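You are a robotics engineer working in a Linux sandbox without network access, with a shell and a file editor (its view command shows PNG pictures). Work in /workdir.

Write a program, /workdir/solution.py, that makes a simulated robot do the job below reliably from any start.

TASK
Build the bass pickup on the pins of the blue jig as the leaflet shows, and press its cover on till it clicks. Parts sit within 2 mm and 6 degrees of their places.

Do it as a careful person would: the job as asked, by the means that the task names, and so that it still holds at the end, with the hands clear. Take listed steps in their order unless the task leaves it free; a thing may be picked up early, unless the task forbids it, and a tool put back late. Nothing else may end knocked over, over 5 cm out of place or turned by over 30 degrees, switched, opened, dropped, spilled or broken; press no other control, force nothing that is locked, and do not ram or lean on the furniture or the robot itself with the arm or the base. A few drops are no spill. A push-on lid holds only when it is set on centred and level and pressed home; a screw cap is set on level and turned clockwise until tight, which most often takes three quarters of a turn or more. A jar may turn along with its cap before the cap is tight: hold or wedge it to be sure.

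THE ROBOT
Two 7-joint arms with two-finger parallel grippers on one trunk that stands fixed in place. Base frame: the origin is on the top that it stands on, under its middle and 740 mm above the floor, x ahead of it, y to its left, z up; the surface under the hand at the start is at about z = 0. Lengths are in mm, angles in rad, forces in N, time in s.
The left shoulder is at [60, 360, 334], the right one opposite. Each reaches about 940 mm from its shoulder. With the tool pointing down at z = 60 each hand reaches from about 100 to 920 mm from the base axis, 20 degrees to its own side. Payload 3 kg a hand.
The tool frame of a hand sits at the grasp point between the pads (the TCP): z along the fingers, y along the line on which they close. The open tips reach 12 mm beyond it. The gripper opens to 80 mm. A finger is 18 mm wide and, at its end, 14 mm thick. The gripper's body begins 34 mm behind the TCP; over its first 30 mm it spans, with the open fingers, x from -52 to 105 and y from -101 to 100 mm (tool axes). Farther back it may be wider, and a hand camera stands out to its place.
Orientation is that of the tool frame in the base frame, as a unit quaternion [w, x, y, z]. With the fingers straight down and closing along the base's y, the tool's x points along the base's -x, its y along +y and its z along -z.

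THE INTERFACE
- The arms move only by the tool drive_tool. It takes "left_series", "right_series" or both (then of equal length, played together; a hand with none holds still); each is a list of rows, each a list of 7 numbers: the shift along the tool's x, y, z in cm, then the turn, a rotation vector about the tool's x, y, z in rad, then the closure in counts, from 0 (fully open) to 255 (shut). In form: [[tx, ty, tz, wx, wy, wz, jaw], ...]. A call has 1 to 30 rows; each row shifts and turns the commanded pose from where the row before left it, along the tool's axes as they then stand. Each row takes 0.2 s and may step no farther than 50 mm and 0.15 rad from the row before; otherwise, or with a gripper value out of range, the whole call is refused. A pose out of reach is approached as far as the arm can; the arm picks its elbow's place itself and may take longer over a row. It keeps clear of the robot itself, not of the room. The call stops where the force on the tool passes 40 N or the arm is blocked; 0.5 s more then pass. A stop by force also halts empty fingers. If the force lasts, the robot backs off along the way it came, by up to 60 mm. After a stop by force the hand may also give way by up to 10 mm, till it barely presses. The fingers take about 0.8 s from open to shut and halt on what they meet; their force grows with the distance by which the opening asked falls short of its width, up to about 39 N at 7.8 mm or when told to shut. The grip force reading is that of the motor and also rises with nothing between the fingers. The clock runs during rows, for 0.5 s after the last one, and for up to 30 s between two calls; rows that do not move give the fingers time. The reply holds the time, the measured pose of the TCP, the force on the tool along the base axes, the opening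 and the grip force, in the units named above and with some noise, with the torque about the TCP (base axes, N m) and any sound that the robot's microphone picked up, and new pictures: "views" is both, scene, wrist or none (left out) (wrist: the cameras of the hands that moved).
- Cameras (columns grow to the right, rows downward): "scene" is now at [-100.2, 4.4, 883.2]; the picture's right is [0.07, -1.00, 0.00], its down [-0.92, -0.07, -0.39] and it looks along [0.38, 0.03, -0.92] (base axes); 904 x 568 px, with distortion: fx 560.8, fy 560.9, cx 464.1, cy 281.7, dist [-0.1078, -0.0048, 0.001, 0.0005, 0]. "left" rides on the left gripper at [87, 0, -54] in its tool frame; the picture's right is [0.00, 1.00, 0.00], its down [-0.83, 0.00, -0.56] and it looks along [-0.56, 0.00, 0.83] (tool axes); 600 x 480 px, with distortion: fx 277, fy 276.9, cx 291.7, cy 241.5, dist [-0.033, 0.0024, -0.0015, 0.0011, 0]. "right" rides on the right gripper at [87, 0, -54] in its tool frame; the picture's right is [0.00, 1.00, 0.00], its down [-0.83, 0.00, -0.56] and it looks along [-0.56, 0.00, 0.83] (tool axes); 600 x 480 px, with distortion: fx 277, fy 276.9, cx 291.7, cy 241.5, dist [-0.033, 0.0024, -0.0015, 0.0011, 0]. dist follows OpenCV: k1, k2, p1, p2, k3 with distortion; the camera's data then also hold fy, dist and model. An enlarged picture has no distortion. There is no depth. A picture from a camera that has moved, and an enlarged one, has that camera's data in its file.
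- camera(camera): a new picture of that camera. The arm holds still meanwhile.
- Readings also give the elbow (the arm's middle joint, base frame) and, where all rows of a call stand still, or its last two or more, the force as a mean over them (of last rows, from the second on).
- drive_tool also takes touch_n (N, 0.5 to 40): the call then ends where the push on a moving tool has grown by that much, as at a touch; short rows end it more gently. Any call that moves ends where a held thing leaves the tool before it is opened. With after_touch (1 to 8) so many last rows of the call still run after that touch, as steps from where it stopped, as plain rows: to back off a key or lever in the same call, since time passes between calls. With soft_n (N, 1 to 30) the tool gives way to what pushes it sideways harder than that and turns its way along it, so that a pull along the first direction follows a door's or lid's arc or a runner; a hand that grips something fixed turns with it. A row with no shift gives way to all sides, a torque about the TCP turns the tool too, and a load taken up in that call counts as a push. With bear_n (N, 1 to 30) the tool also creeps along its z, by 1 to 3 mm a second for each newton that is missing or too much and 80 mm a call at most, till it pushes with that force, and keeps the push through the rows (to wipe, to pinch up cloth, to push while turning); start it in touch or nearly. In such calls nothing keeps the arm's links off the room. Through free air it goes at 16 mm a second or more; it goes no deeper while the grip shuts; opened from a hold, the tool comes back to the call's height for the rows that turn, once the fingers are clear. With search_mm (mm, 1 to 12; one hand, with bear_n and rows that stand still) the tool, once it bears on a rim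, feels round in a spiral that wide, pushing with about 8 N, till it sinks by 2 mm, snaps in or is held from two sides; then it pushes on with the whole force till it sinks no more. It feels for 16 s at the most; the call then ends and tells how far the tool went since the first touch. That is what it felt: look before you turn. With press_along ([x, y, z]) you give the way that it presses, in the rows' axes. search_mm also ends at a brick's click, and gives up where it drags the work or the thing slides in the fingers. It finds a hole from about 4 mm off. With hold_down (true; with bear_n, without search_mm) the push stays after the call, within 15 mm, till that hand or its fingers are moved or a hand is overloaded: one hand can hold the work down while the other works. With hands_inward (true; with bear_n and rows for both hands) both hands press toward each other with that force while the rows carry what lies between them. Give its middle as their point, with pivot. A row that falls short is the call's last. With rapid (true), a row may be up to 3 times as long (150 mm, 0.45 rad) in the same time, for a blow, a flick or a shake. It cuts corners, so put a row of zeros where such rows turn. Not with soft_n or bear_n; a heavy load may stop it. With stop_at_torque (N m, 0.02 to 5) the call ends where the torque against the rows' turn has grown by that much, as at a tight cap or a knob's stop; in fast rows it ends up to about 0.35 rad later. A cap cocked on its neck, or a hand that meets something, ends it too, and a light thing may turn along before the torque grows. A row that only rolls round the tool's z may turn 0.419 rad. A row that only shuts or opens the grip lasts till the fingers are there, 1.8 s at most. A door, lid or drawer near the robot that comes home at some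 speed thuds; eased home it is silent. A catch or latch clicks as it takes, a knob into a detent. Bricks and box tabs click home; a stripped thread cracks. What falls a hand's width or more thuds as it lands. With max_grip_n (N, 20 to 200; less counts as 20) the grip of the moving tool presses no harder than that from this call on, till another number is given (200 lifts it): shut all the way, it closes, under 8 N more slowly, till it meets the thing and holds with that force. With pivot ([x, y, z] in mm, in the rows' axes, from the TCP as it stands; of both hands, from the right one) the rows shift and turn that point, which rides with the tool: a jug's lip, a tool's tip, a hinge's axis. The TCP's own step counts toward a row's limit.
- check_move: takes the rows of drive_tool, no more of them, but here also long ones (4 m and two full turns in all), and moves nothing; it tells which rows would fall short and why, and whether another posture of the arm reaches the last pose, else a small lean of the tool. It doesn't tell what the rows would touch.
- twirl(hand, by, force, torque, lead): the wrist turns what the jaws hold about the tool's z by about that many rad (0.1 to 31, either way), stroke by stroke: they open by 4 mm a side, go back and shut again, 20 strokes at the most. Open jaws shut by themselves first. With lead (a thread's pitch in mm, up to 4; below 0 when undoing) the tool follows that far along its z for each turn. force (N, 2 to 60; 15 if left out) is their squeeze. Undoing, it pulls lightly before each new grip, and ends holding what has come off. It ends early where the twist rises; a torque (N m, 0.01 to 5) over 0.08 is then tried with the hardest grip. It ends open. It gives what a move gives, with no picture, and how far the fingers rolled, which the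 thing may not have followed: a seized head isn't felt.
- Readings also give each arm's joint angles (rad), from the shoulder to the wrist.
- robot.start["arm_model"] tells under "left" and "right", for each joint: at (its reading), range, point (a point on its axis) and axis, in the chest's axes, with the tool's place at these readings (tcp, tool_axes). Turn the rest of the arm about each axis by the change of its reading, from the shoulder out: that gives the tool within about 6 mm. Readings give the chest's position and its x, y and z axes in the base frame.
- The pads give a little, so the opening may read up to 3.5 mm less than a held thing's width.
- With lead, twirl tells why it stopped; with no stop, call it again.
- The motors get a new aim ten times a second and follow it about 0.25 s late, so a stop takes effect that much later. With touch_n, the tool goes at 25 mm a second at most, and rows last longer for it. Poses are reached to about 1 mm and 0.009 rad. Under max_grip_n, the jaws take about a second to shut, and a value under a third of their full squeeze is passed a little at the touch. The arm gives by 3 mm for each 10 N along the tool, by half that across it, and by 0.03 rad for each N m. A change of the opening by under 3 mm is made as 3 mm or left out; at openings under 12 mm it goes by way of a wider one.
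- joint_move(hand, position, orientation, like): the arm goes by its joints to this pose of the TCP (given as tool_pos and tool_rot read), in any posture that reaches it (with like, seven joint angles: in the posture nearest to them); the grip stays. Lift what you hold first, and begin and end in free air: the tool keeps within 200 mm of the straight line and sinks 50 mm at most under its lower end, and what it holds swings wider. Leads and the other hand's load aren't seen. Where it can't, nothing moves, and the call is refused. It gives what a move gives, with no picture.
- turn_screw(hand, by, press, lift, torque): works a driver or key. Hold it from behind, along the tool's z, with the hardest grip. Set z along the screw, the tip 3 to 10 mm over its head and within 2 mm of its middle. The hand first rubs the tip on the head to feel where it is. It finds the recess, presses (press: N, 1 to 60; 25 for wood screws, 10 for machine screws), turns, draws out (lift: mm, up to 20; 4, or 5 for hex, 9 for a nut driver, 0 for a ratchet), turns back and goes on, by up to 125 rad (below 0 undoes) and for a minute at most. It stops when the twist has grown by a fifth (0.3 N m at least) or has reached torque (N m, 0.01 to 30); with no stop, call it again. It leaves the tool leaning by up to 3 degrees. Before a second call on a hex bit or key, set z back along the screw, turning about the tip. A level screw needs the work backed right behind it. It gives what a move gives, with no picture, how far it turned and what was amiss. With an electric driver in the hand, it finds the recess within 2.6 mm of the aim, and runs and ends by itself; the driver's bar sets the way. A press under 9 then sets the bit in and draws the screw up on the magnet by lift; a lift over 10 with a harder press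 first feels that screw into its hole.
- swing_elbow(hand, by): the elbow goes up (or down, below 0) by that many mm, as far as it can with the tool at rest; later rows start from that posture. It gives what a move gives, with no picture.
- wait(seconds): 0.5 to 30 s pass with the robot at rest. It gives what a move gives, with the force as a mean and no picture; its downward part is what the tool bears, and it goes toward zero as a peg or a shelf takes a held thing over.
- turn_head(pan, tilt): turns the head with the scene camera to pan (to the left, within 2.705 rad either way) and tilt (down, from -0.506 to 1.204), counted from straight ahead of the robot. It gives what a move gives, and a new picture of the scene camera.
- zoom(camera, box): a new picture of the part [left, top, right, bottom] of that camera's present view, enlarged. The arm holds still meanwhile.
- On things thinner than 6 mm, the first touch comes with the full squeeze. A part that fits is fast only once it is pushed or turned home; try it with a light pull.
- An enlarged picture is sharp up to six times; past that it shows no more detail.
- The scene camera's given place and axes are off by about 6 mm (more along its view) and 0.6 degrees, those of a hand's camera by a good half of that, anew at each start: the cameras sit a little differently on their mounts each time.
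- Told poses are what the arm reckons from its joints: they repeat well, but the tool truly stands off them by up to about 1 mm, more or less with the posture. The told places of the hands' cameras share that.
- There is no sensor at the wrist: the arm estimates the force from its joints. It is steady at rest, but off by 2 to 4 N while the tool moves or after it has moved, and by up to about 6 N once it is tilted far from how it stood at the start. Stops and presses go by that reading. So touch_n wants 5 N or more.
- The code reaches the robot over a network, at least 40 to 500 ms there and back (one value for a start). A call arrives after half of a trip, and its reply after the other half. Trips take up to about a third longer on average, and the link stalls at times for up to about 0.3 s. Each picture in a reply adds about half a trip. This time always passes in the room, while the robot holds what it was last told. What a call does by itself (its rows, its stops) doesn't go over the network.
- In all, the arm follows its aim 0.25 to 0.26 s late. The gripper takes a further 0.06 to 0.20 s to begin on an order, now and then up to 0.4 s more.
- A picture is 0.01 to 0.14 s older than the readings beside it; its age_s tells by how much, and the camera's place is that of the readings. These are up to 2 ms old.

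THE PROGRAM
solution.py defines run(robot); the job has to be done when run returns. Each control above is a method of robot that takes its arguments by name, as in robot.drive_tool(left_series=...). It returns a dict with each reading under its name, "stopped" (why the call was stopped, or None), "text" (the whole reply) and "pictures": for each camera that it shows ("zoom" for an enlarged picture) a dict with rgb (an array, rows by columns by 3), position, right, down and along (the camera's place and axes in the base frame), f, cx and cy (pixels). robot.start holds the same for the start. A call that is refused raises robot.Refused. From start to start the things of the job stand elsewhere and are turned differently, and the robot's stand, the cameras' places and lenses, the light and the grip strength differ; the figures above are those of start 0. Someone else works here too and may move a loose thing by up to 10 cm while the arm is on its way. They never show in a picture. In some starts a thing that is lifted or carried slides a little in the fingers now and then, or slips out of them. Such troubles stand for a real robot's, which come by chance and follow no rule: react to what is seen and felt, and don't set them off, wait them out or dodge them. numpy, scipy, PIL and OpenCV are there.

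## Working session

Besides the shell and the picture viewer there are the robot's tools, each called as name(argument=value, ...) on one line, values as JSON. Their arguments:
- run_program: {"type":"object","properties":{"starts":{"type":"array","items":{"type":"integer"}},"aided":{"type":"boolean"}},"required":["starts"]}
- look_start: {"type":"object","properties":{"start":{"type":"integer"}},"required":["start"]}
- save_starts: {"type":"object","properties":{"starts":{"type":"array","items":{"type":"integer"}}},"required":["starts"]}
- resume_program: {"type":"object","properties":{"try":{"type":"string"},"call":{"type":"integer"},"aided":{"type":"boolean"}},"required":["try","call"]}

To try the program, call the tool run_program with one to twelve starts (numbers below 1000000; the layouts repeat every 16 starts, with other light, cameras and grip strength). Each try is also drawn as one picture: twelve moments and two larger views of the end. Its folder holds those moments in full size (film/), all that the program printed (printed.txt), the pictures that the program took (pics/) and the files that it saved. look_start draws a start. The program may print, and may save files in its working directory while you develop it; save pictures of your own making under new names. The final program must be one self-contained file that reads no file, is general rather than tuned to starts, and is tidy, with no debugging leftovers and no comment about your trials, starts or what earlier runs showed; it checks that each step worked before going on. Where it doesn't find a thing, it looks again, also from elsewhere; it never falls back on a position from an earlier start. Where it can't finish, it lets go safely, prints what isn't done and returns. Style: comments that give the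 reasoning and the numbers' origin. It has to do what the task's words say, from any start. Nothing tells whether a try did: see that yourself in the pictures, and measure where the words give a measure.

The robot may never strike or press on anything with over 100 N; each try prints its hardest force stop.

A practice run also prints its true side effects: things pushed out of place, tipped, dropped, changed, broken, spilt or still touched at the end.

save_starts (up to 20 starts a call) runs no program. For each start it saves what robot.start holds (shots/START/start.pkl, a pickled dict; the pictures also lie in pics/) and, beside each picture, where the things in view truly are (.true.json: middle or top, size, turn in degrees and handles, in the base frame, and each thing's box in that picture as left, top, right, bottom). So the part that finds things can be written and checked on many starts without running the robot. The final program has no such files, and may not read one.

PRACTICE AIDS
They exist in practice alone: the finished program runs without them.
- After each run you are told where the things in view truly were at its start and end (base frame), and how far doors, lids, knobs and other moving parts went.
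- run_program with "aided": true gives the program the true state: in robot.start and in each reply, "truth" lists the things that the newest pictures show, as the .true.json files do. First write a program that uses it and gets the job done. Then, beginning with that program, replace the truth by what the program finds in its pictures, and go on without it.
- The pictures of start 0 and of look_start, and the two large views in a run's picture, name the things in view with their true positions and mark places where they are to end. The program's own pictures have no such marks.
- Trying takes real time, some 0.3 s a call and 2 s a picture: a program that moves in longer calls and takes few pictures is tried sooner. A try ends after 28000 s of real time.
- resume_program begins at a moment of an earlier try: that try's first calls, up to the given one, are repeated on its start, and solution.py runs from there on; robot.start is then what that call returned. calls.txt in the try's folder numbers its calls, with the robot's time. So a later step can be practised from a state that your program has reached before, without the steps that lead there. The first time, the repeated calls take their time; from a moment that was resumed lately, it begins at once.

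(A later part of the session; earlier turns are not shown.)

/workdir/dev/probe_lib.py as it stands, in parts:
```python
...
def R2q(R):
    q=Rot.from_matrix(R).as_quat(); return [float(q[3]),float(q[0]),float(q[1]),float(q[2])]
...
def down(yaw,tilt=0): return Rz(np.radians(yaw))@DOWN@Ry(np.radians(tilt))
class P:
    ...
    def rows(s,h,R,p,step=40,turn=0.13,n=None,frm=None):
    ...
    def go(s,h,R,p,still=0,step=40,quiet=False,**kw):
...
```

View /workdir/pics/a.png

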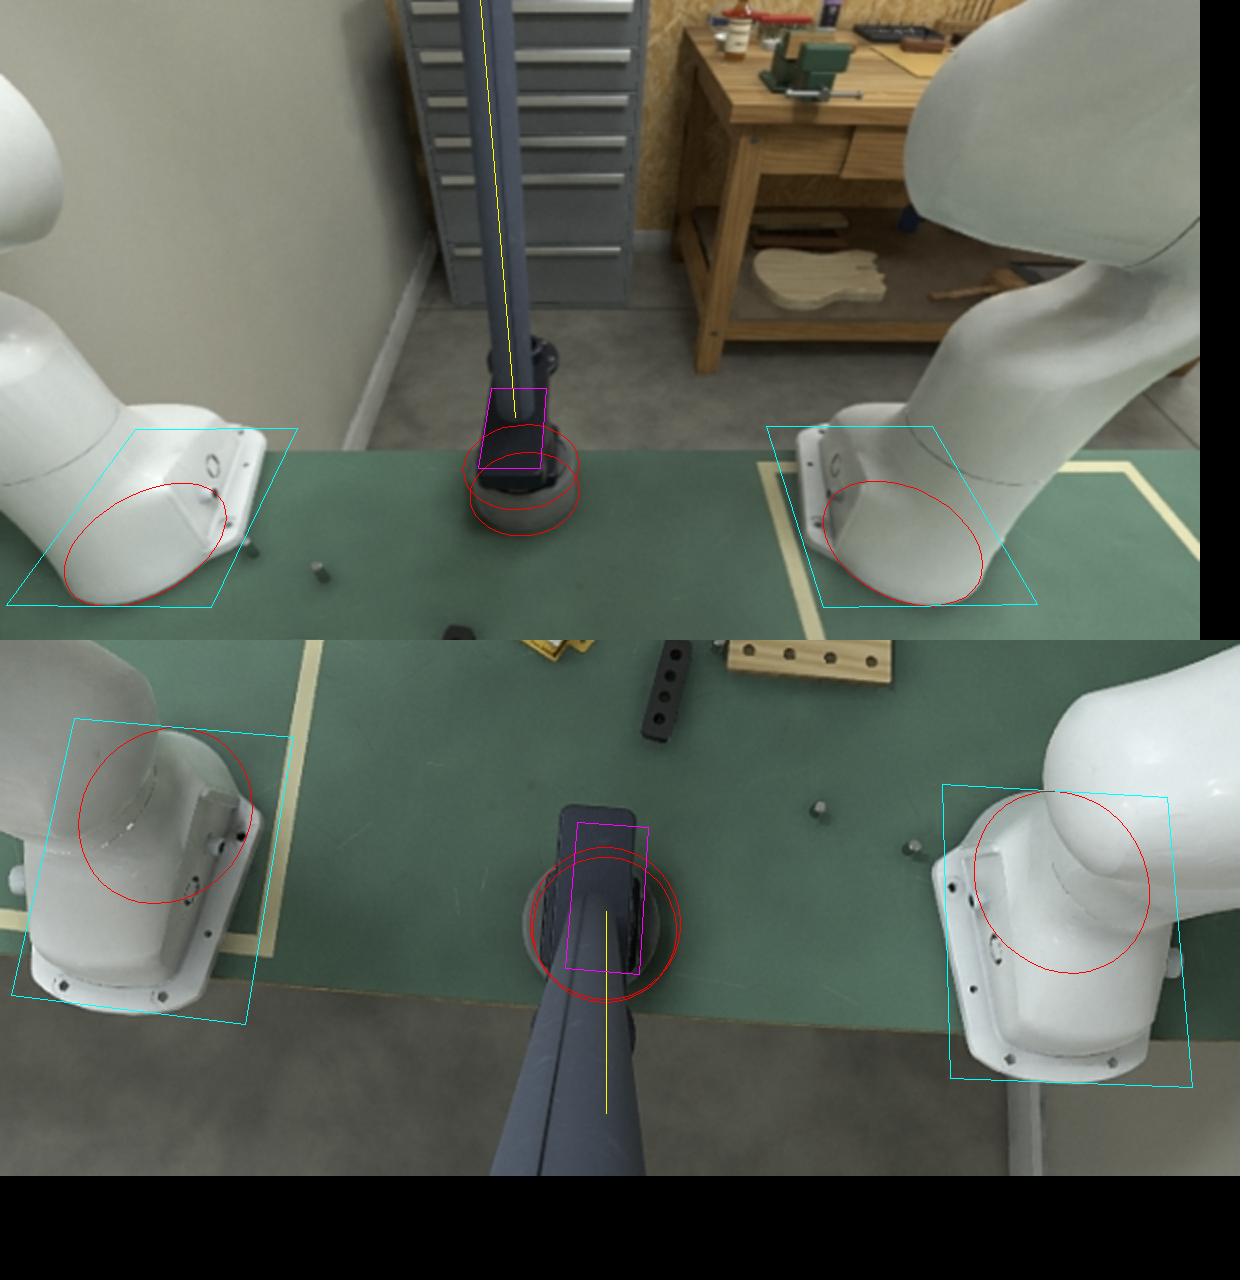

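```bash
mkdir -p /workdir/dev/parts; cd /workdir/dev/parts; cat > 10_base.py <<'EOF'
import itertools

import cv2
import numpy as np
from scipy.spatial.transform import Rotation

# ---------------------------------------------------------------- poses
# A pose is a 4 x 4 matrix in the base frame, lengths in mm.
DEG = np.pi / 180
SIDES = (-1, 1)


def pose(xyz=(0, 0, 0), turn=(0, 0, 0)):
    """The pose with this place and this rotation vector."""
    out = np.eye(4)
    out[:3, :3] = Rotation.from_rotvec(turn).as_matrix()
    out[:3, 3] = xyz
    return out


def flat(x, y, yaw=0.0, z=0.0):
    """The pose of a thing that stands level."""
    return pose((x, y, z), (0, 0, yaw))


def inverse(a):
    out = np.eye(4)
    out[:3, :3] = a[:3, :3].T
    out[:3, 3] = -a[:3, :3].T @ a[:3, 3]
    return out


def apply(a, points):
    return np.asarray(points, float) @ a[:3, :3].T + a[:3, 3]


def between(a, b):
    """Shift and rotation vector from pose a to pose b, in a's axes."""
    step = inverse(a) @ b
    return np.r_[step[:3, 3], Rotation.from_matrix(step[:3, :3]).as_rotvec()]


def moved(a, step):
    """The reverse of between()."""
    return a @ pose(step[:3], step[3:])


def shifted(a, x=0.0, y=0.0, z=0.0):
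    """Pose a, shifted along the base's axes."""
    return pose((x, y, z)) @ a


def blend(a, b, share):
    return moved(a, between(a, b) * share)


def yaw_of(a):
    return np.arctan2(a[1, 0], a[0, 0])


def tilt_of(a):
    return np.arccos(np.clip(a[2, 2], -1, 1))


def apart(a, b):
    """Distance of two poses in plan."""
    return np.hypot(*(a[:2, 3] - b[:2, 3]))


def unit(v):
    return v / np.maximum(np.linalg.norm(v, axis=-1, keepdims=True), 1e-9)


def wrap(angle, period=2 * np.pi):
    return (angle + period / 2) % period - period / 2


def spin(axis, angles):
    """A stack of rotation matrices about y (axis 1) or z (axis 2)."""
    i, j = (axis + 1) % 3, (axis + 2) % 3
    out = np.zeros(np.shape(angles) + (3, 3))
    out[..., axis, axis] = 1
    out[..., i, i] = out[..., j, j] = np.cos(angles)
    out[..., j, i] = np.sin(angles)
    out[..., i, j] = -np.sin(angles)
    return out


def hand_pose(xyz, yaw, lean=0.0):
    """The tool pointing down. At yaw 0 its camera is on the robot's side; a lean above 0
    lifts the camera, one below 0 lowers it."""
    return pose(xyz, (0, 0, yaw)) @ pose(turn=(0, np.pi + lean, 0))


EOF
cat > 40_arm.py <<'EOF'
# ---------------------------------------------------------------- the arms' geometry
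# Link lengths are those of robot.start["arm_model"] with every joint at zero; the left arm is
# the mirror image of the right one.
UPPER_ARM, FOREARM, WRIST = np.array([82.5, 0, 316]), np.array([-82.5, 0, 384]), np.array([-88., 0, 207])
SHOULDERS = {"left": np.array([60., 360, 334]), "right": np.array([60., -360, 334])}


def beads(*runs):
    """Spheres [x, y, z, radius], strung along runs of (from, to, radius, count)."""
    return np.array([[*p, radius] for a, b, radius, count in runs for p in np.linspace(a, b, count)])


# The links as spheres, each in the axes that follow joint 1, 2 ... 7, sized from pictures of the
# arm. The last set is the gripper about the TCP; its two small beads stand for the corners that
# reach x = -52 and, at the camera, x = 105, both 44 mm behind the TCP.
LINKS = [beads(((0, -72, 0), (0, 0, -110), 57, 3)),
         beads(((0, 72, 0), (0, 0, 130), 57, 3), ((0, 0, 0), (0, 0, 0), 57, 1)),
         beads(((0, 0, 200), (82, 55, 316), 57, 3)),
         beads(((0, -55, 0), (-82, 0, 110), 57, 3), ((0, 0, 0), (0, 0, 0), 57, 1)),
         beads(((0, 0, -225), (0, 0, -185), 56, 2), ((0, 45, -140), (0, 82, 0), 47, 4)),
         beads(((0, 0, 0), (-45, 0, 0), 52, 2), ((-88, 0, -40), (-88, 0, 65), 46, 3)),
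         beads(((0, -76, -62), (0, 76, -62), 28, 7), ((0, -72, -94), (0, 72, -94), 32, 6),
               ((-39, 0, -57), (-39, 0, -57), 16, 1), ((86, 0, -62), (86, 0, -62), 24, 1),
               ((55, 0, -80), (55, 0, -125), 28, 2))]
# What never moves: the head's mast with its foot, and the arms' bases.
MAST = beads(((0, 0, 15), (0, 0, 40), 56, 2), ((42, 0, 85), (-30, 0, 85), 38, 3),
             ((0, 0, 130), (-60, 0, 900), 30, 22))
BASES = np.vstack([beads(((x, y, 10), (x, y, 60), 72, 2), ((x, y, 110), (x, y, 230), 58, 4),
                         ((x - 40, y - 50, 15), (x - 40, y + 50, 15), 48, 2),
                         ((x - 50, y, 60), (x - 90, y, 50), 72, 2)) for x, y, _ in SHOULDERS.values()])


def gaps(a, b):
    """Least gap between the spheres of each set in a (sets, n, 4) and those of b."""
    b = np.broadcast_to(b, (len(a),) + b.shape[-2:])
    square = ((a[..., :3] ** 2).sum(-1)[:, :, None] + (b[..., :3] ** 2).sum(-1)[:, None]
              - 2 * a[..., :3] @ b[..., :3].transpose(0, 2, 1))
    return (np.sqrt(np.maximum(square, 0)) - a[..., 3, None] - b[:, None, :, 3]).min((1, 2))


class Kinematics:
    """Where one arm's links are for given joint angles, and the reverse."""

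    def __init__(self, side, start):
        self.shoulder = SHOULDERS[side]
        mirror = -1 if side == "left" else 1
        self.signs = np.array([mirror, 1] * 3 + [mirror])
        self.limits = np.array(start["arm_model"][side]["range"]).T
        self.links = [link * (1, mirror, 1, 1) for link in LINKS]

    def frames(self, joints):
        """Origin and axes after each joint, for a stack of postures."""
        angles = np.atleast_2d(joints) * self.signs
        axes = list(itertools.accumulate((spin(2 - i % 2, angles[:, i]) for i in range(7)), np.matmul))
        shoulder = np.tile(self.shoulder, (len(angles), 1))
        elbow = shoulder + axes[2] @ UPPER_ARM
        wrist = elbow + axes[3] @ FOREARM
        return [shoulder] * 3 + [elbow, wrist, wrist, wrist + axes[5] @ WRIST], axes

    def tool(self, joints):
        origins, axes = self.frames(joints)
        out = pose(origins[6][0])
        out[:3, :3] = axes[6][0]
        return out

    def spheres(self, joints):
        """For each link, its spheres in the base frame: (postures, n, 4)."""
        out = []
        for origin, axes, link in zip(*self.frames(joints), self.links):
            centres = origin[:, None] + link[:, :3] @ axes.transpose(0, 2, 1)
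            out.append(np.dstack([centres, np.tile(link[:, 3], (len(origin), 1))]))
        return out

    def postures(self, tool, rolls=None):
        """All postures that reach a pose. Once the last joint is chosen, the rest follows in
        closed form, two ways at the wrist and two at the shoulder."""
        if rolls is None:
            outward = tool[:3, :3].T @ (tool[:3, 3] - self.shoulder - WRIST[2] * tool[:3, 2])
            normal = np.cross(outward, tool[2, :3])       # the roll that keeps the elbow upright
            rolls = np.arctan2(normal[0], normal[1]) + np.arange(0, 360, 5) * DEG
        else:
            rolls = rolls * self.signs[6]
        sixth = tool[:3, :3] @ spin(2, -rolls)
        back = self.shoulder - (tool[:3, 3] - sixth @ WRIST)
        a, b = np.linalg.norm(UPPER_ARM), np.linalg.norm(FOREARM)
        bend = ((back ** 2).sum(1) - a * a - b * b) / (2 * a * b)
        straight = np.arctan2(UPPER_ARM[0], UPPER_ARM[2]) - np.arctan2(FOREARM[0], FOREARM[2])
        q4 = straight + np.arccos(np.clip(bend, -1, 1))
        u = -(spin(1, -q4) @ UPPER_ARM + FOREARM)
        v = np.einsum("nji,nj->ni", sixth, back)
        sine = -v[:, 1] / u[:, 0]
        good = (abs(bend) < 1) & (abs(sine) < 1)
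        rolls, sixth, q4, u, v, sine = (x[good] for x in (rolls, sixth, q4, u, v, sine))
        found = []
        for q5 in (np.arcsin(sine), np.pi - np.arcsin(sine)):
            q6 = np.arctan2(u[:, 0] * np.cos(q5), u[:, 2]) - np.arctan2(v[:, 0], v[:, 2])
            third = sixth @ spin(1, -q6) @ spin(2, -q5) @ spin(1, -q4)
            for s in SIDES:
                found.append(np.c_[np.arctan2(s * third[:, 1, 2], s * third[:, 0, 2]),
                                   s * np.arccos(np.clip(third[:, 2, 2], -1, 1)),
                                   np.arctan2(s * third[:, 2, 1], -s * third[:, 2, 0]), q4, q5, q6, rolls])
        middle = self.limits.mean(0)
        joints = middle + wrap(np.vstack(found) * self.signs - middle)
        return joints[self.slack(joints) > 0.03]

    def slack(self, joints):
        """How far the nearest joint is from its end."""
        return np.minimum(joints - self.limits[0], self.limits[1] - joints).min(-1)

    def clearance(self, joints, other):
        """Least gap to the robot itself; other holds the spheres of the other arm."""
        links = self.spheres(joints)
        outer = np.hstack(links[4:])
        return np.minimum.reduce([gaps(np.hstack(links[2:]), np.vstack([MAST, BASES, other])),
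                                  gaps(outer, np.hstack(links[:2])),
                                  gaps(links[6], np.hstack(links[2:4] + [links[4][:, :4]]))])


EOF
cd ..; cat > k2.py <<'EOF'
exec(open('parts/10_base.py').read()+open('parts/40_arm.py').read())
import pickle,time
np.set_printoptions(precision=2,suppress=True,linewidth=200)
st=pickle.load(open('../shots/0/start.pkl','rb'))
K={h:Kinematics(h,st) for h in SHOULDERS}
for h in K:
    q=np.array(st[h+'_joint angles']); T=K[h].tool(q); print(T[:3,3],st[h+'_tool_pos'])
    t=time.time(); Q=K[h].postures(T); print(len(Q),time.time()-t, Q[np.abs(Q-q).max(1).argmin()],q, max(np.abs(K[h].tool(x)-T).max() for x in Q))
park={'left':[-0.3,-0.5,0,2.3,0,1.3,-0.3],'right':[-0.3,-0.5,0,2.3,0,1.3,-0.3]}
for h in K: print(K[h].tool(park[h])[:3,3])
other={h:np.hstack(K[o].spheres(park[o]))[0] for h,o in(('left','right'),('right','left'))}
t=time.time()
for p in ([78,-246],[103,-172],[40,-114],[44,-142],[86,-112],[149,-413],[149,-258],[205,-325],[159,-475],[126,-32]):
    for h in K:
        out=[]
        for lean in (0,15,30,45,-15,-25):
            best=(-99,None,None)
            for yaw in range(0,360,15):
                Q=K[h].postures(hand_pose([*p,28],yaw*DEG,lean*DEG))
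                if len(Q):
                    c=K[h].clearance(Q,other[h]); low=np.min([(l[...,2]-l[...,3]).min(1) for l in K[h].spheres(Q)[2:6]],0)
                    c=np.minimum(c,low-30); i=c.argmax()
                    if c[i]>best[0]: best=(c[i],yaw,Q[i])
            out.append(f"{lean}:{best[0]:.0f}@{best[1]}"+('' if best[2] is None or abs(best[2][4])<1 else '*'))
        print(p,h,'  '.join(out))
print(time.time()-t)
EOF
python3 k2.py
```

```text
[532.77 172.53 305.16] [532.7, 172.5, 305.2]
41 0.0011050701141357422 [ 0.37 -0.09  0.01  2.24 -0.    0.98  0.38] [ 0.27 -0.09  0.1   2.24  0.01  0.98  0.37] 6.821210263296962e-13
[ 596.31 -295.5   281.25] [596.4, -295.1, 281.0]
37 0.0008475780487060547 [ 0.12  0.03 -0.    2.17 -0.    0.94  0.12] [ 0.07  0.03  0.04  2.17 -0.    0.94  0.12] 3.296918293926865e-12
[451.82 481.2  440.8 ]
[ 451.82 -481.2   440.8 ]
[78, -246] left 0:-29@120  15:-6@120*  30:7@30  45:22@45  -15:13@225  -25:23@240
[78, -246] right 0:-99@None  15:-6@120*  30:7@30*  45:22@45*  -15:13@225*  -25:23@240*
[103, -172] left 0:32@225*  15:46@105*  30:49@15  45:52@15  -15:55@255*  -25:48@255*
[103, -172] right 0:64@240*  15:44@15*  30:49@15*  45:52@15  -15:55@255*  -25:47@195*
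[40, -114] left 0:-8@135*  15:10@315*  30:30@315*  45:47@315  -15:17@60*  -25:33@135
[40, -114] right 0:23@75*  15:10@315*  30:30@315*  45:47@315*  -15:40@120*  -25:51@120*
[44, -142] left 0:-5@15*  15:32@240*  30:38@225  45:34@345  -15:31@150*  -25:35@45
[44, -142] right 0:48@120*  15:36@315*  30:38@315*  45:34@345*  -15:40@120*  -25:43@135*
[86, -112] left 0:26@150*  15:24@345  30:39@345  45:52@330  -15:46@135*  -25:54@150*
[86, -112] right 0:32@135*  15:24@345*  30:39@345*  45:52@330*  -15:46@135*  -25:57@135*
[149, -413] left 0:-45@0*  15:-17@15  30:-1@15  45:12@15  -15:-17@195  -25:1@195*
[149, -413] right 0:-99@None  15:-8@15*  30:-1@15*  45:12@15*  -15:3@180*  -25:13@180*
[149, -258] left 0:-7@0  15:12@90*  30:26@90  45:42@90*  -15:32@255  -25:42@255
[149, -258] right 0:17@255*  15:12@90*  30:26@90*  45:42@90  -15:32@255*  -25:42@255*
[205, -325] left 0:31@165*  15:26@60  30:40@330  45:52@45*  -15:46@225  -25:56@165*
[205, -325] right 0:31@165*  15:26@60*  30:40@330*  45:52@330  -15:46@225*  -25:56@165*
[159, -475] left 0:-99@None  15:-59@75*  30:-17@90*  45:-17@45  -15:-59@255*  -25:-25@270
[159, -475] right 0:32@105*  15:25@270*  30:41@270*  45:52@285  -15:48@105*  -25:58@105*
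[126, -32] left 0:7@195*  15:7@30*  30:19@30  45:31@285  -15:20@120*  -25:28@120
[126, -32] right 0:7@195*  15:7@30  30:19@30  45:31@285*  -15:20@120  -25:28@120*
7.071531772613525
```

```bash
cd /workdir; cat > dev/t5.py <<'EOF'
def run(robot):
    s=P(robot); st=robot.start
    K={h:Kinematics(h,st) for h in SHOULDERS}
    def jm(h,q,T=None):
        T=K[h].tool(q) if T is None else T; t0=s.last['time']
        try: s.last=robot.joint_move(hand=h,position=T[:3,3].tolist(),orientation=R2q(T[:3,:3]),like=[float(v) for v in q])
        except robot.Refused as e: print('  refused',str(e)[:150]); return False
        s.cmd[h]=(T[:3,:3],T[:3,3])
        print('  jm',h,'dq',np.abs(np.array(s.last[h+'_joint angles'])-q).max().round(2),'err',np.array(s.last[h+'_tool_pos'])-T[:3,3],'t',round(s.last['time']-t0,1),s.last['stopped'])
        return True
    park=np.array([-0.3,-0.5,0,2.3,0,1.3-.96+1,-0.3])
    home=np.array([0.7,-0.3,0,2.5,0,.94,.7])
    jm('left',park); jm('right',park); print(s.last['text'][:300])
    other={h:np.hstack(K[o].spheres(park))[0] for h,o in(('left','right'),('right','left'))}
    for p,h,yaw,lean in (([78,246],'right',-45,45),([78,246],'right',-30,30),([78,246],'right',-225,-15),([149,413],'left',-180,-25),([149,413],'left',-180,-15),([149,413],'left',-15,45),([40,114],'left',-75,0),([44,142],'left',-120,0),([126,32],'left',-30,15),([149,258],'right',-90,15),([149,258],'right',0,0)):
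        T=hand_pose([*p,28],yaw*DEG,lean*DEG); Q=K[h].postures(T); c=K[h].clearance(Q,other[h])
        c=np.minimum(c,np.min([(l[...,2]-l[...,3]).min(1) for l in K[h].spheres(Q)[2:6]],0)-30)
        q=Q[(np.minimum(c,40)+np.minimum(K[h].slack(Q),.3)*30).argmax()]
        U=T@pose((0,0,-60)); Q=K[h].postures(U); u=Q[np.abs(Q-q).sum(1).argmin()]
        print(p,h,yaw,lean,'clear',K[h].clearance(np.array([q,u]),other[h]),q,u)
        jm(h,home)
        if jm(h,u,U):
            r=robot.check_move(**{h+'_series':s.rows(h,T[:3,:3],T[:3,3],step=10)}); print('  ',r['text'][:250])
            if 'every row' in r['text']:
                s.go(h,T[:3,:3],T[:3,3],step=10); print('  ',np.array(s.last[h+'_joint angles']))
                s.go(h,U[:3,:3],U[:3,3],step=10,quiet=True)
        jm(h,home); jm(h,park)
    h='left'
    for yaw in (90,0):
        U=hand_pose([330,330,60],yaw*DEG); Q=K[h].postures(U); jm(h,Q[(abs(Q[:,2])+abs(Q[:,4])).argmin()],U)
        off=np.zeros(3)
        for z in (50,50,50,50,50,46,46,43,41,39,37,35,33,30):
            s.go(h,U[:3,:3],np.array([330,330,z])+off,step=2,quiet=True); e=np.array(s.last[h+'_tool_pos'])-[330,330,z]
            print(z,'off',off,'e',e,np.degrees(Rot.from_matrix(s.pose(h)[0]@U[:3,:3].T).as_rotvec()),s.last[h+'_force']); off=off-.7*e
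EOF
cat dev/parts/10_base.py dev/parts/40_arm.py dev/probe_lib.py dev/t5.py > solution.py
```

```text
(no output)
```

run_program(starts=[0], aided=true)

```text
start 0: the program ran to its end; ended at 152 s after 87 calls; force stops 0; side effects: none; picture: runs/009_start0/film.png
truly, at the start (base frame, mm): brass baseplate middle [264.0, 72.0, 7.0], turned 60.0 degrees; ceramic bar magnet middle [493.0, -178.0, 4.0], turned -86.0 degrees; maple spacer middle [318.0, -162.0, 4.0], turned -101.0 degrees; wound coil middle [197.0, -49.0, 7.0], turned 169.0 degrees; maple spacer middle [438.0, -168.0, 4.0], turned -89.0 degrees; wound coil middle [317.0, 224.0, 7.0], turned -108.0 degrees; steel pole piece middle [236.0, -90.0, 12.0], turned 108.0 degrees; steel pole piece middle [416.0, -55.0, 12.0], turned 31.0 degrees; steel pole piece middle [78.0, -246.0, 12.0], turned -119.0 degrees; steel pole piece middle [432.0, -101.0, 12.0], turned -77.0 degrees; steel pole piece middle [103.0, -172.0, 12.0], turned 13.0 degrees; steel pole piece middle [354.0, -158.0, 12.0], turned -111.0 degrees; steel pole piece middle [294.0, -34.0, 12.0], turned 142.0 degrees; steel pole piece middle [427.0, -274.0, 12.0], turned -46.0 degrees; cream pickup cover middle [430.0, 185.0, 12.0], turned -66.0 degrees; bass pickup leaflet middle [623.0, -24.0, 133.0], turned -88.0 degrees
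truly, at the end (base frame, mm): brass baseplate middle [237.0, 50.0, 7.0], turned 75.0 degrees; ceramic bar magnet middle [493.0, -178.0, 4.0], turned -86.0 degrees; maple spacer middle [318.0, -162.0, 4.0], turned -101.0 degrees; wound coil middle [197.0, -49.0, 7.0], turned 169.0 degrees; maple spacer middle [438.0, -168.0, 4.0], turned -89.0 degrees; wound coil middle [317.0, 224.0, 7.0], turned -108.0 degrees; steel pole piece middle [236.0, -90.0, 12.0], turned 108.0 degrees; steel pole piece middle [416.0, -55.0, 12.0], turned 31.0 degrees; steel pole piece middle [78.0, -246.0, 12.0], turned -119.0 degrees; steel pole piece middle [432.0, -101.0, 12.0], turned -77.0 degrees; steel pole piece middle [103.0, -172.0, 12.0], turned 13.0 degrees; steel pole piece middle [354.0, -158.0, 12.0], turned -111.0 degrees; steel pole piece middle [294.0, -34.0, 12.0], turned 142.0 degrees; steel pole piece middle [427.0, -274.0, 12.0], turned -46.0 degrees; cream pickup cover middle [430.0, 185.0, 12.0], turned -66.0 degrees; ukulele neck leaflet middle [627.0, 448.0, 133.0], turned -90.0 degrees
y there; nothing moved
  jm right dq 0.01 err [-0.3   0.2  -0.22] t 0.9 None
  jm right dq 0.01 err [-0.38 -0.12 -0.01] t 2.4 None
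  jm left dq 0.03 err [-0.3  0.3  0.2] t 3.9 None
50 off [0. 0. 0.] e [ 0.3 -0.2 -0.3] [ 0.08 -0.08 -0.16] [0.6, 0.1, 1.2]
50 off [-0.21  0.14  0.21] e [ 0.2 -0.2 -0.3] [ 0.16  0.   -0.32] [0.6, 0.1, 1.1]
50 off [-0.35  0.28  0.42] e [ 0.2 -0.2 -0.3] [ 0.16  0.   -0.32] [0.6, 0.1, 1.3]
50 off [-0.49  0.42  0.63] e [0.  0.7 0.6] [ 0.16  0.   -0.32] [0.9, 0.0, 0.8]
50 off [-0.49 -0.07  0.21] e [ 0.4 -0.5 -0.3] [ 0.16 -0.   -0.16] [0.9, 0.7, 1.0]
46 off [-0.77  0.28  0.42] e [-0.8  0.6  0. ] [ 0.16  0.   -0.32] [-0.3, 0.8, 0.7]
46 off [-0.21 -0.14  0.42] e [0.2 0.  0.3] [ 0.16  0.   -0.32] [-0.6, 0.2, 0.8]
43 off [-0.35 -0.14  0.21] e [-0.5  0.2 -0.3] [ 0.16  0.   -0.32] [-0.8, 1.3, 1.9]
41 off [ 0.   -0.28  0.42] e [-0.1  0.1  0.7] [ 0.16 -0.   -0.16] [-0.9, 0.7, 1.8]
39 off [ 0.07 -0.35 -0.07] e [ 0.  -0.4  0. ] [ 0.16  0.   -0.32] [-0.6, 1.4, 2.9]
37 off [ 0.07 -0.07 -0.07] e [-0.3 -0.1  0.2] [ 0.16 -0.   -0.16] [-1.3, 1.6, 2.7]
35 off [ 0.28 -0.   -0.21] e [ 0.1 -0.3  0. ] [ 0.16 -0.   -0.16] [-0.5, 0.7, 2.3]
33 off [ 0.21  0.21 -0.21] e [ 0.3 -0.1 -0.4] [ 0.16  0.   -0.32] [0.0, 0.8, 2.0]
30 off [0.   0.28 0.07] e [ 0.5 -0.4  0.5] [ 0.16  0.   -0.32] [-0.8, 0.7, 3.1]
  jm left dq 0.07 err [ 0.1 -0.4  0.2] t 2.4 None
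50 off [0. 0. 0.] e [ 0.  -0.4 -0.5] [-0.11  0.11 -0.  ] [1.4, 3.2, 0.7]
50 off [0.   0.28 0.35] e [ 0.1 -0.3  0.4] [-0.11  0.11 -0.  ] [1.7, 3.1, 0.2]
50 off [-0.07  0.49  0.07] e [0.  0.8 0.5] [-0.11  0.11 -0.  ] [2.4, 3.2, 0.1]
50 off [-0.07 -0.07 -0.28] e [ 0.1 -0.3 -0.7] [-0.11  0.11 -0.  ] [2.4, 2.2, 0.6]
50 off [-0.14  0.14  0.21] e [-0.1  0.   0.5] [-0.23  0.11 -0.  ] [2.0, 2.4, 0.6]
46 off [-0.07  0.14 -0.14] e [0.  0.2 0. ] [-0.11  0.11 -0.  ] [2.1, 1.3, 0.8]
46 off [-0.07  0.   -0.14] e [-0.1  0.2  0.1] [-0.11  0.11 -0.  ] [2.1, 1.3, 0.8]
43 off [ 0.   -0.14 -0.21] e [-0.2  0.1 -0.3] [-0.11  0.11  0.11] [1.7, 0.9, 0.4]
41 off [ 0.14 -0.21 -0.  ] e [ 0.   0.1 -0.2] [-0.11  0.11 -0.  ] [0.7, 0.7, 1.4]
39 off [ 0.14 -0.28  0.14] e [ 0.1 -0.3  0.1] [-0.23  0.11 -0.  ] [-0.4, 0.7, 1.9]
37 off [ 0.07 -0.07  0.07] e [-0.1 -0.6 -0.1] [-0.11  0.11 -0.  ] [0.2, 0.7, 0.9]
35 off [0.14 0.35 0.14] e [-0.4  0.6  0. ] [-0.23  0.11 -0.  ] [-0.1, 2.0, 0.6]
33 off [ 0.42 -0.07  0.14] e [-0.1  0.   0.3] [-0.11  0.11 -0.  ] [-0.2, 2.7, 0.6]
30 off [ 0.49 -0.07 -0.07] e [ 0.1 -0.2 -0.4] [-0.11  0.   -0.  ] [-0.7, 1.5, 0.1]
```

```bash
cd /workdir; head -n -30 runs/009_start0/printed.txt | cut -c1-260 | grep -v "^left_\|^right_" | sed 's/ None$//'
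```

```text
  jm left dq 0.01 err [-0.38  0.62 -0.01] t 1.7
  jm right dq 0.02 err [-0.18 -0.02  0.39] t 1.7
time: 3.4
[78, 246] right -45 45 clear [21.64 43.39] [ 0.61  1.    0.94  2.08  1.02 -0.01  0.89] [0.5  0.81 0.96 2.21 1.07 0.09 0.89]
  jm right dq 0.01 err [-0.    0.6  -0.22] t 2.4
  jm right dq 0.01 err [-0.5   0.2  -0.13] t 2.6
   right hand would fall short: row 3, 4, 5, 6 (row 3: the arm would meet the robot's body; short by 6.0 mm and 0.0 rad; no clear posture reaches the last pose from here)
  jm right dq 0.01 err [-0.1  -0.4  -0.22] t 2.8
  jm right dq 0.01 err [-0.68 -0.32 -0.41] t 2.4
[78, 246] right -30 30 clear [ 6.72 26.27] [0.98 0.74 0.52 2.06 0.57 0.28 1.34] [0.87 0.6  0.58 2.15 0.54 0.37 1.37]
  jm right dq 0.01 err [ 0.2   0.4  -0.02] t 2.4
  refused it found no way there; nothing moved
  jm right dq 0.01 err [0.1  0.2  0.08] t 0.9
  jm right dq 0.02 err [-0.28 -0.42 -0.01] t 2.5
[78, 246] right -225 -15 clear [13.18 11.76] [ 1.38  0.65  0.16  2.07  0.38  0.27 -1.22] [ 1.41  0.49  0.11  2.15  0.42  0.36 -1.24]
  jm right dq 0.01 err [-0.3   0.5  -0.22] t 2.4
  refused it found no way there; nothing moved
  jm right dq 0.01 err [-0.1   0.1  -0.02] t 0.9
  jm right dq 0.02 err [ 0.12 -0.42 -0.51] t 2.4
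[149, 413] left -180 -25 clear [12.79 41.93] [-0.36  0.51  0.25  2.79  2.61 -0.34  0.43] [-0.52  0.33  0.37  2.77  2.79 -0.53  0.2 ]
  jm left dq 0.01 err [ 0.2   0.1  -0.22] t 2.4
  refused it found no way there; nothing moved
  jm left dq 0.01 err [ 0.1   0.   -0.32] t 0.9
  jm left dq 0.01 err [-0.08  0.52  0.09] t 2.5
[149, 413] left -180 -15 clear [ 2.97 15.1 ] [-0.    0.39 -0.51  2.9  -2.69 -0.14 -0.96] [ 0.78  0.3  -1.25  2.92 -2.7  -0.4  -0.92]
  jm left dq 0.01 err [-0.2  -0.3  -0.22] t 2.4
  refused it found no way there; nothing moved
  jm left dq 0.01 err [-0.    0.1   0.08] t 0.9
  jm left dq 0.01 err [ 0.22  0.32 -0.31] t 2.4
[149, 413] left -15 45 clear [12.16 -7.95] [-1.46 -0.93  2.15  3.    1.13  1.09 -1.02] [-1.31 -1.01  1.87  2.95  0.95  1.29 -0.98]
  jm left dq 0.01 err [-0.   -0.2  -0.72] t 2.5
  refused it found no way there; nothing moved
  jm left dq 0.01 err [ 0.3   0.2  -0.42] t 0.9
  jm left dq 0.01 err [-0.18  0.62 -0.21] t 2.4
[40, 114] left -75 0 clear [22.76  7.76] [ 1.67  0.29 -0.34  2.85 -1.8  -0.1   1.83] [ 2.19  0.19 -0.65  2.67 -2.79 -0.34 -3.24]
  jm left dq 0.01 err [-0.1   0.1  -0.22] t 2.5
  jm left dq 0.08 err [-0.1 -0.3 -0.4] t 6.8
   every row is in reach
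left go [ 40. 114.  28.] err [-0.3  0.  -0.1] [ 0.02 -0.16  0.21] F [0.4, 2.4, 3.4] w 80.2 0.1
   [ 1.73  0.36 -0.24  2.65 -2.62 -0.16 -3.45]
  jm left dq 0.04 err [ 0.1  -0.1   0.38] t 6.0
  jm left dq 0.02 err [-0.28  0.32  0.29] t 2.5
[44, 142] left -120 0 clear [47.74 55.01] [ 1.61  0.31 -0.19  2.77 -2.49 -0.09  1.82] [ 2.63  0.2  -1.19  2.8  -2.52 -0.32  1.91]
  jm left dq 0.01 err [-0.3  -0.3  -0.42] t 2.4
  jm left dq 0.03 err [0.2 0.1 0.2] t 4.4
   every row is in reach
left go [ 44. 142.  28.] err [ 0.3  0.5 -0.3] [-0.14 -0.21  0.  ] F [-0.1, 1.2, -0.1] w 80.2 0.1
   [ 1.46  0.27 -0.14  2.85 -2.17 -0.04  1.4 ]
  jm left dq 0.01 err [-0.    0.2  -0.02] t 4.3
  jm left dq 0.01 err [-0.38  0.82  0.09] t 2.4
[126, 32] left -30 15 clear [ 7.12 41.43] [-0.29  1.12  1.18  2.64 -1.36  0.96  1.6 ] [-0.39  0.99  1.38  2.67 -1.12  0.97  1.48]
  jm left dq 0.01 err [-0.5  -0.1   0.18] t 2.4
  jm left dq 0.06 err [ 0.25 -0.34 -0.16] t 3.1
   every row is in reach
left go [126.  32.  28.] err [ 0.4 -0.5 -0.3] [ 0.09 -0.16 -0.06] F [0.2, 1.1, 3.4] w 80.2 0.1
   [-0.21  0.96  1.14  2.65 -1.26  0.82  1.56]
  jm left dq 0.01 err [-0.6   0.4  -0.02] t 3.1
  jm left dq 0.01 err [-0.08  0.02  0.59] t 2.4
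[149, 258] right -90 15 clear [11.98 21.92] [ 1.07  0.72  0.29  2.03 -0.61  0.19 -2.86] [ 0.92  0.57  0.44  2.13 -0.62  0.27 -2.86]
  jm right dq 0.01 err [-0.    0.1  -0.52] t 2.4
  jm right dq 0.02 err [ 0.1   0.13 -0.06] t 5.6
   right hand would fall short: row 1, 2, 3, 4, 5, 6, 7 (row 1: the arm would meet the robot's body; short by 3.0 mm and 0.0 rad; no clear posture reaches the last pose from here; it does with the tool turned by [0.0, 0.506, 0.14] rad about the base axe
  jm right dq 0.03 err [0.2  0.4  0.28] t 5.8
  jm right dq 0.01 err [-0.58 -0.22  0.29] t 2.4
[149, 258] right 0 0 clear [ -7.24 -31.7 ] [-0.72 -1.3   1.98  1.79  1.38  1.13  0.73] [-0.65 -1.31  1.82  1.83  1.38  1.27  0.73]
  jm right dq 0.02 err [-0.6   0.6  -0.52] t 2.4
  refused it found no way there; nothing moved
  jm right dq 0.01 err [-0.3   0.2  -0.22] t 0.9
  jm right dq 0.01 err [-0.38 -0.12 -0.01] t 2.4
```

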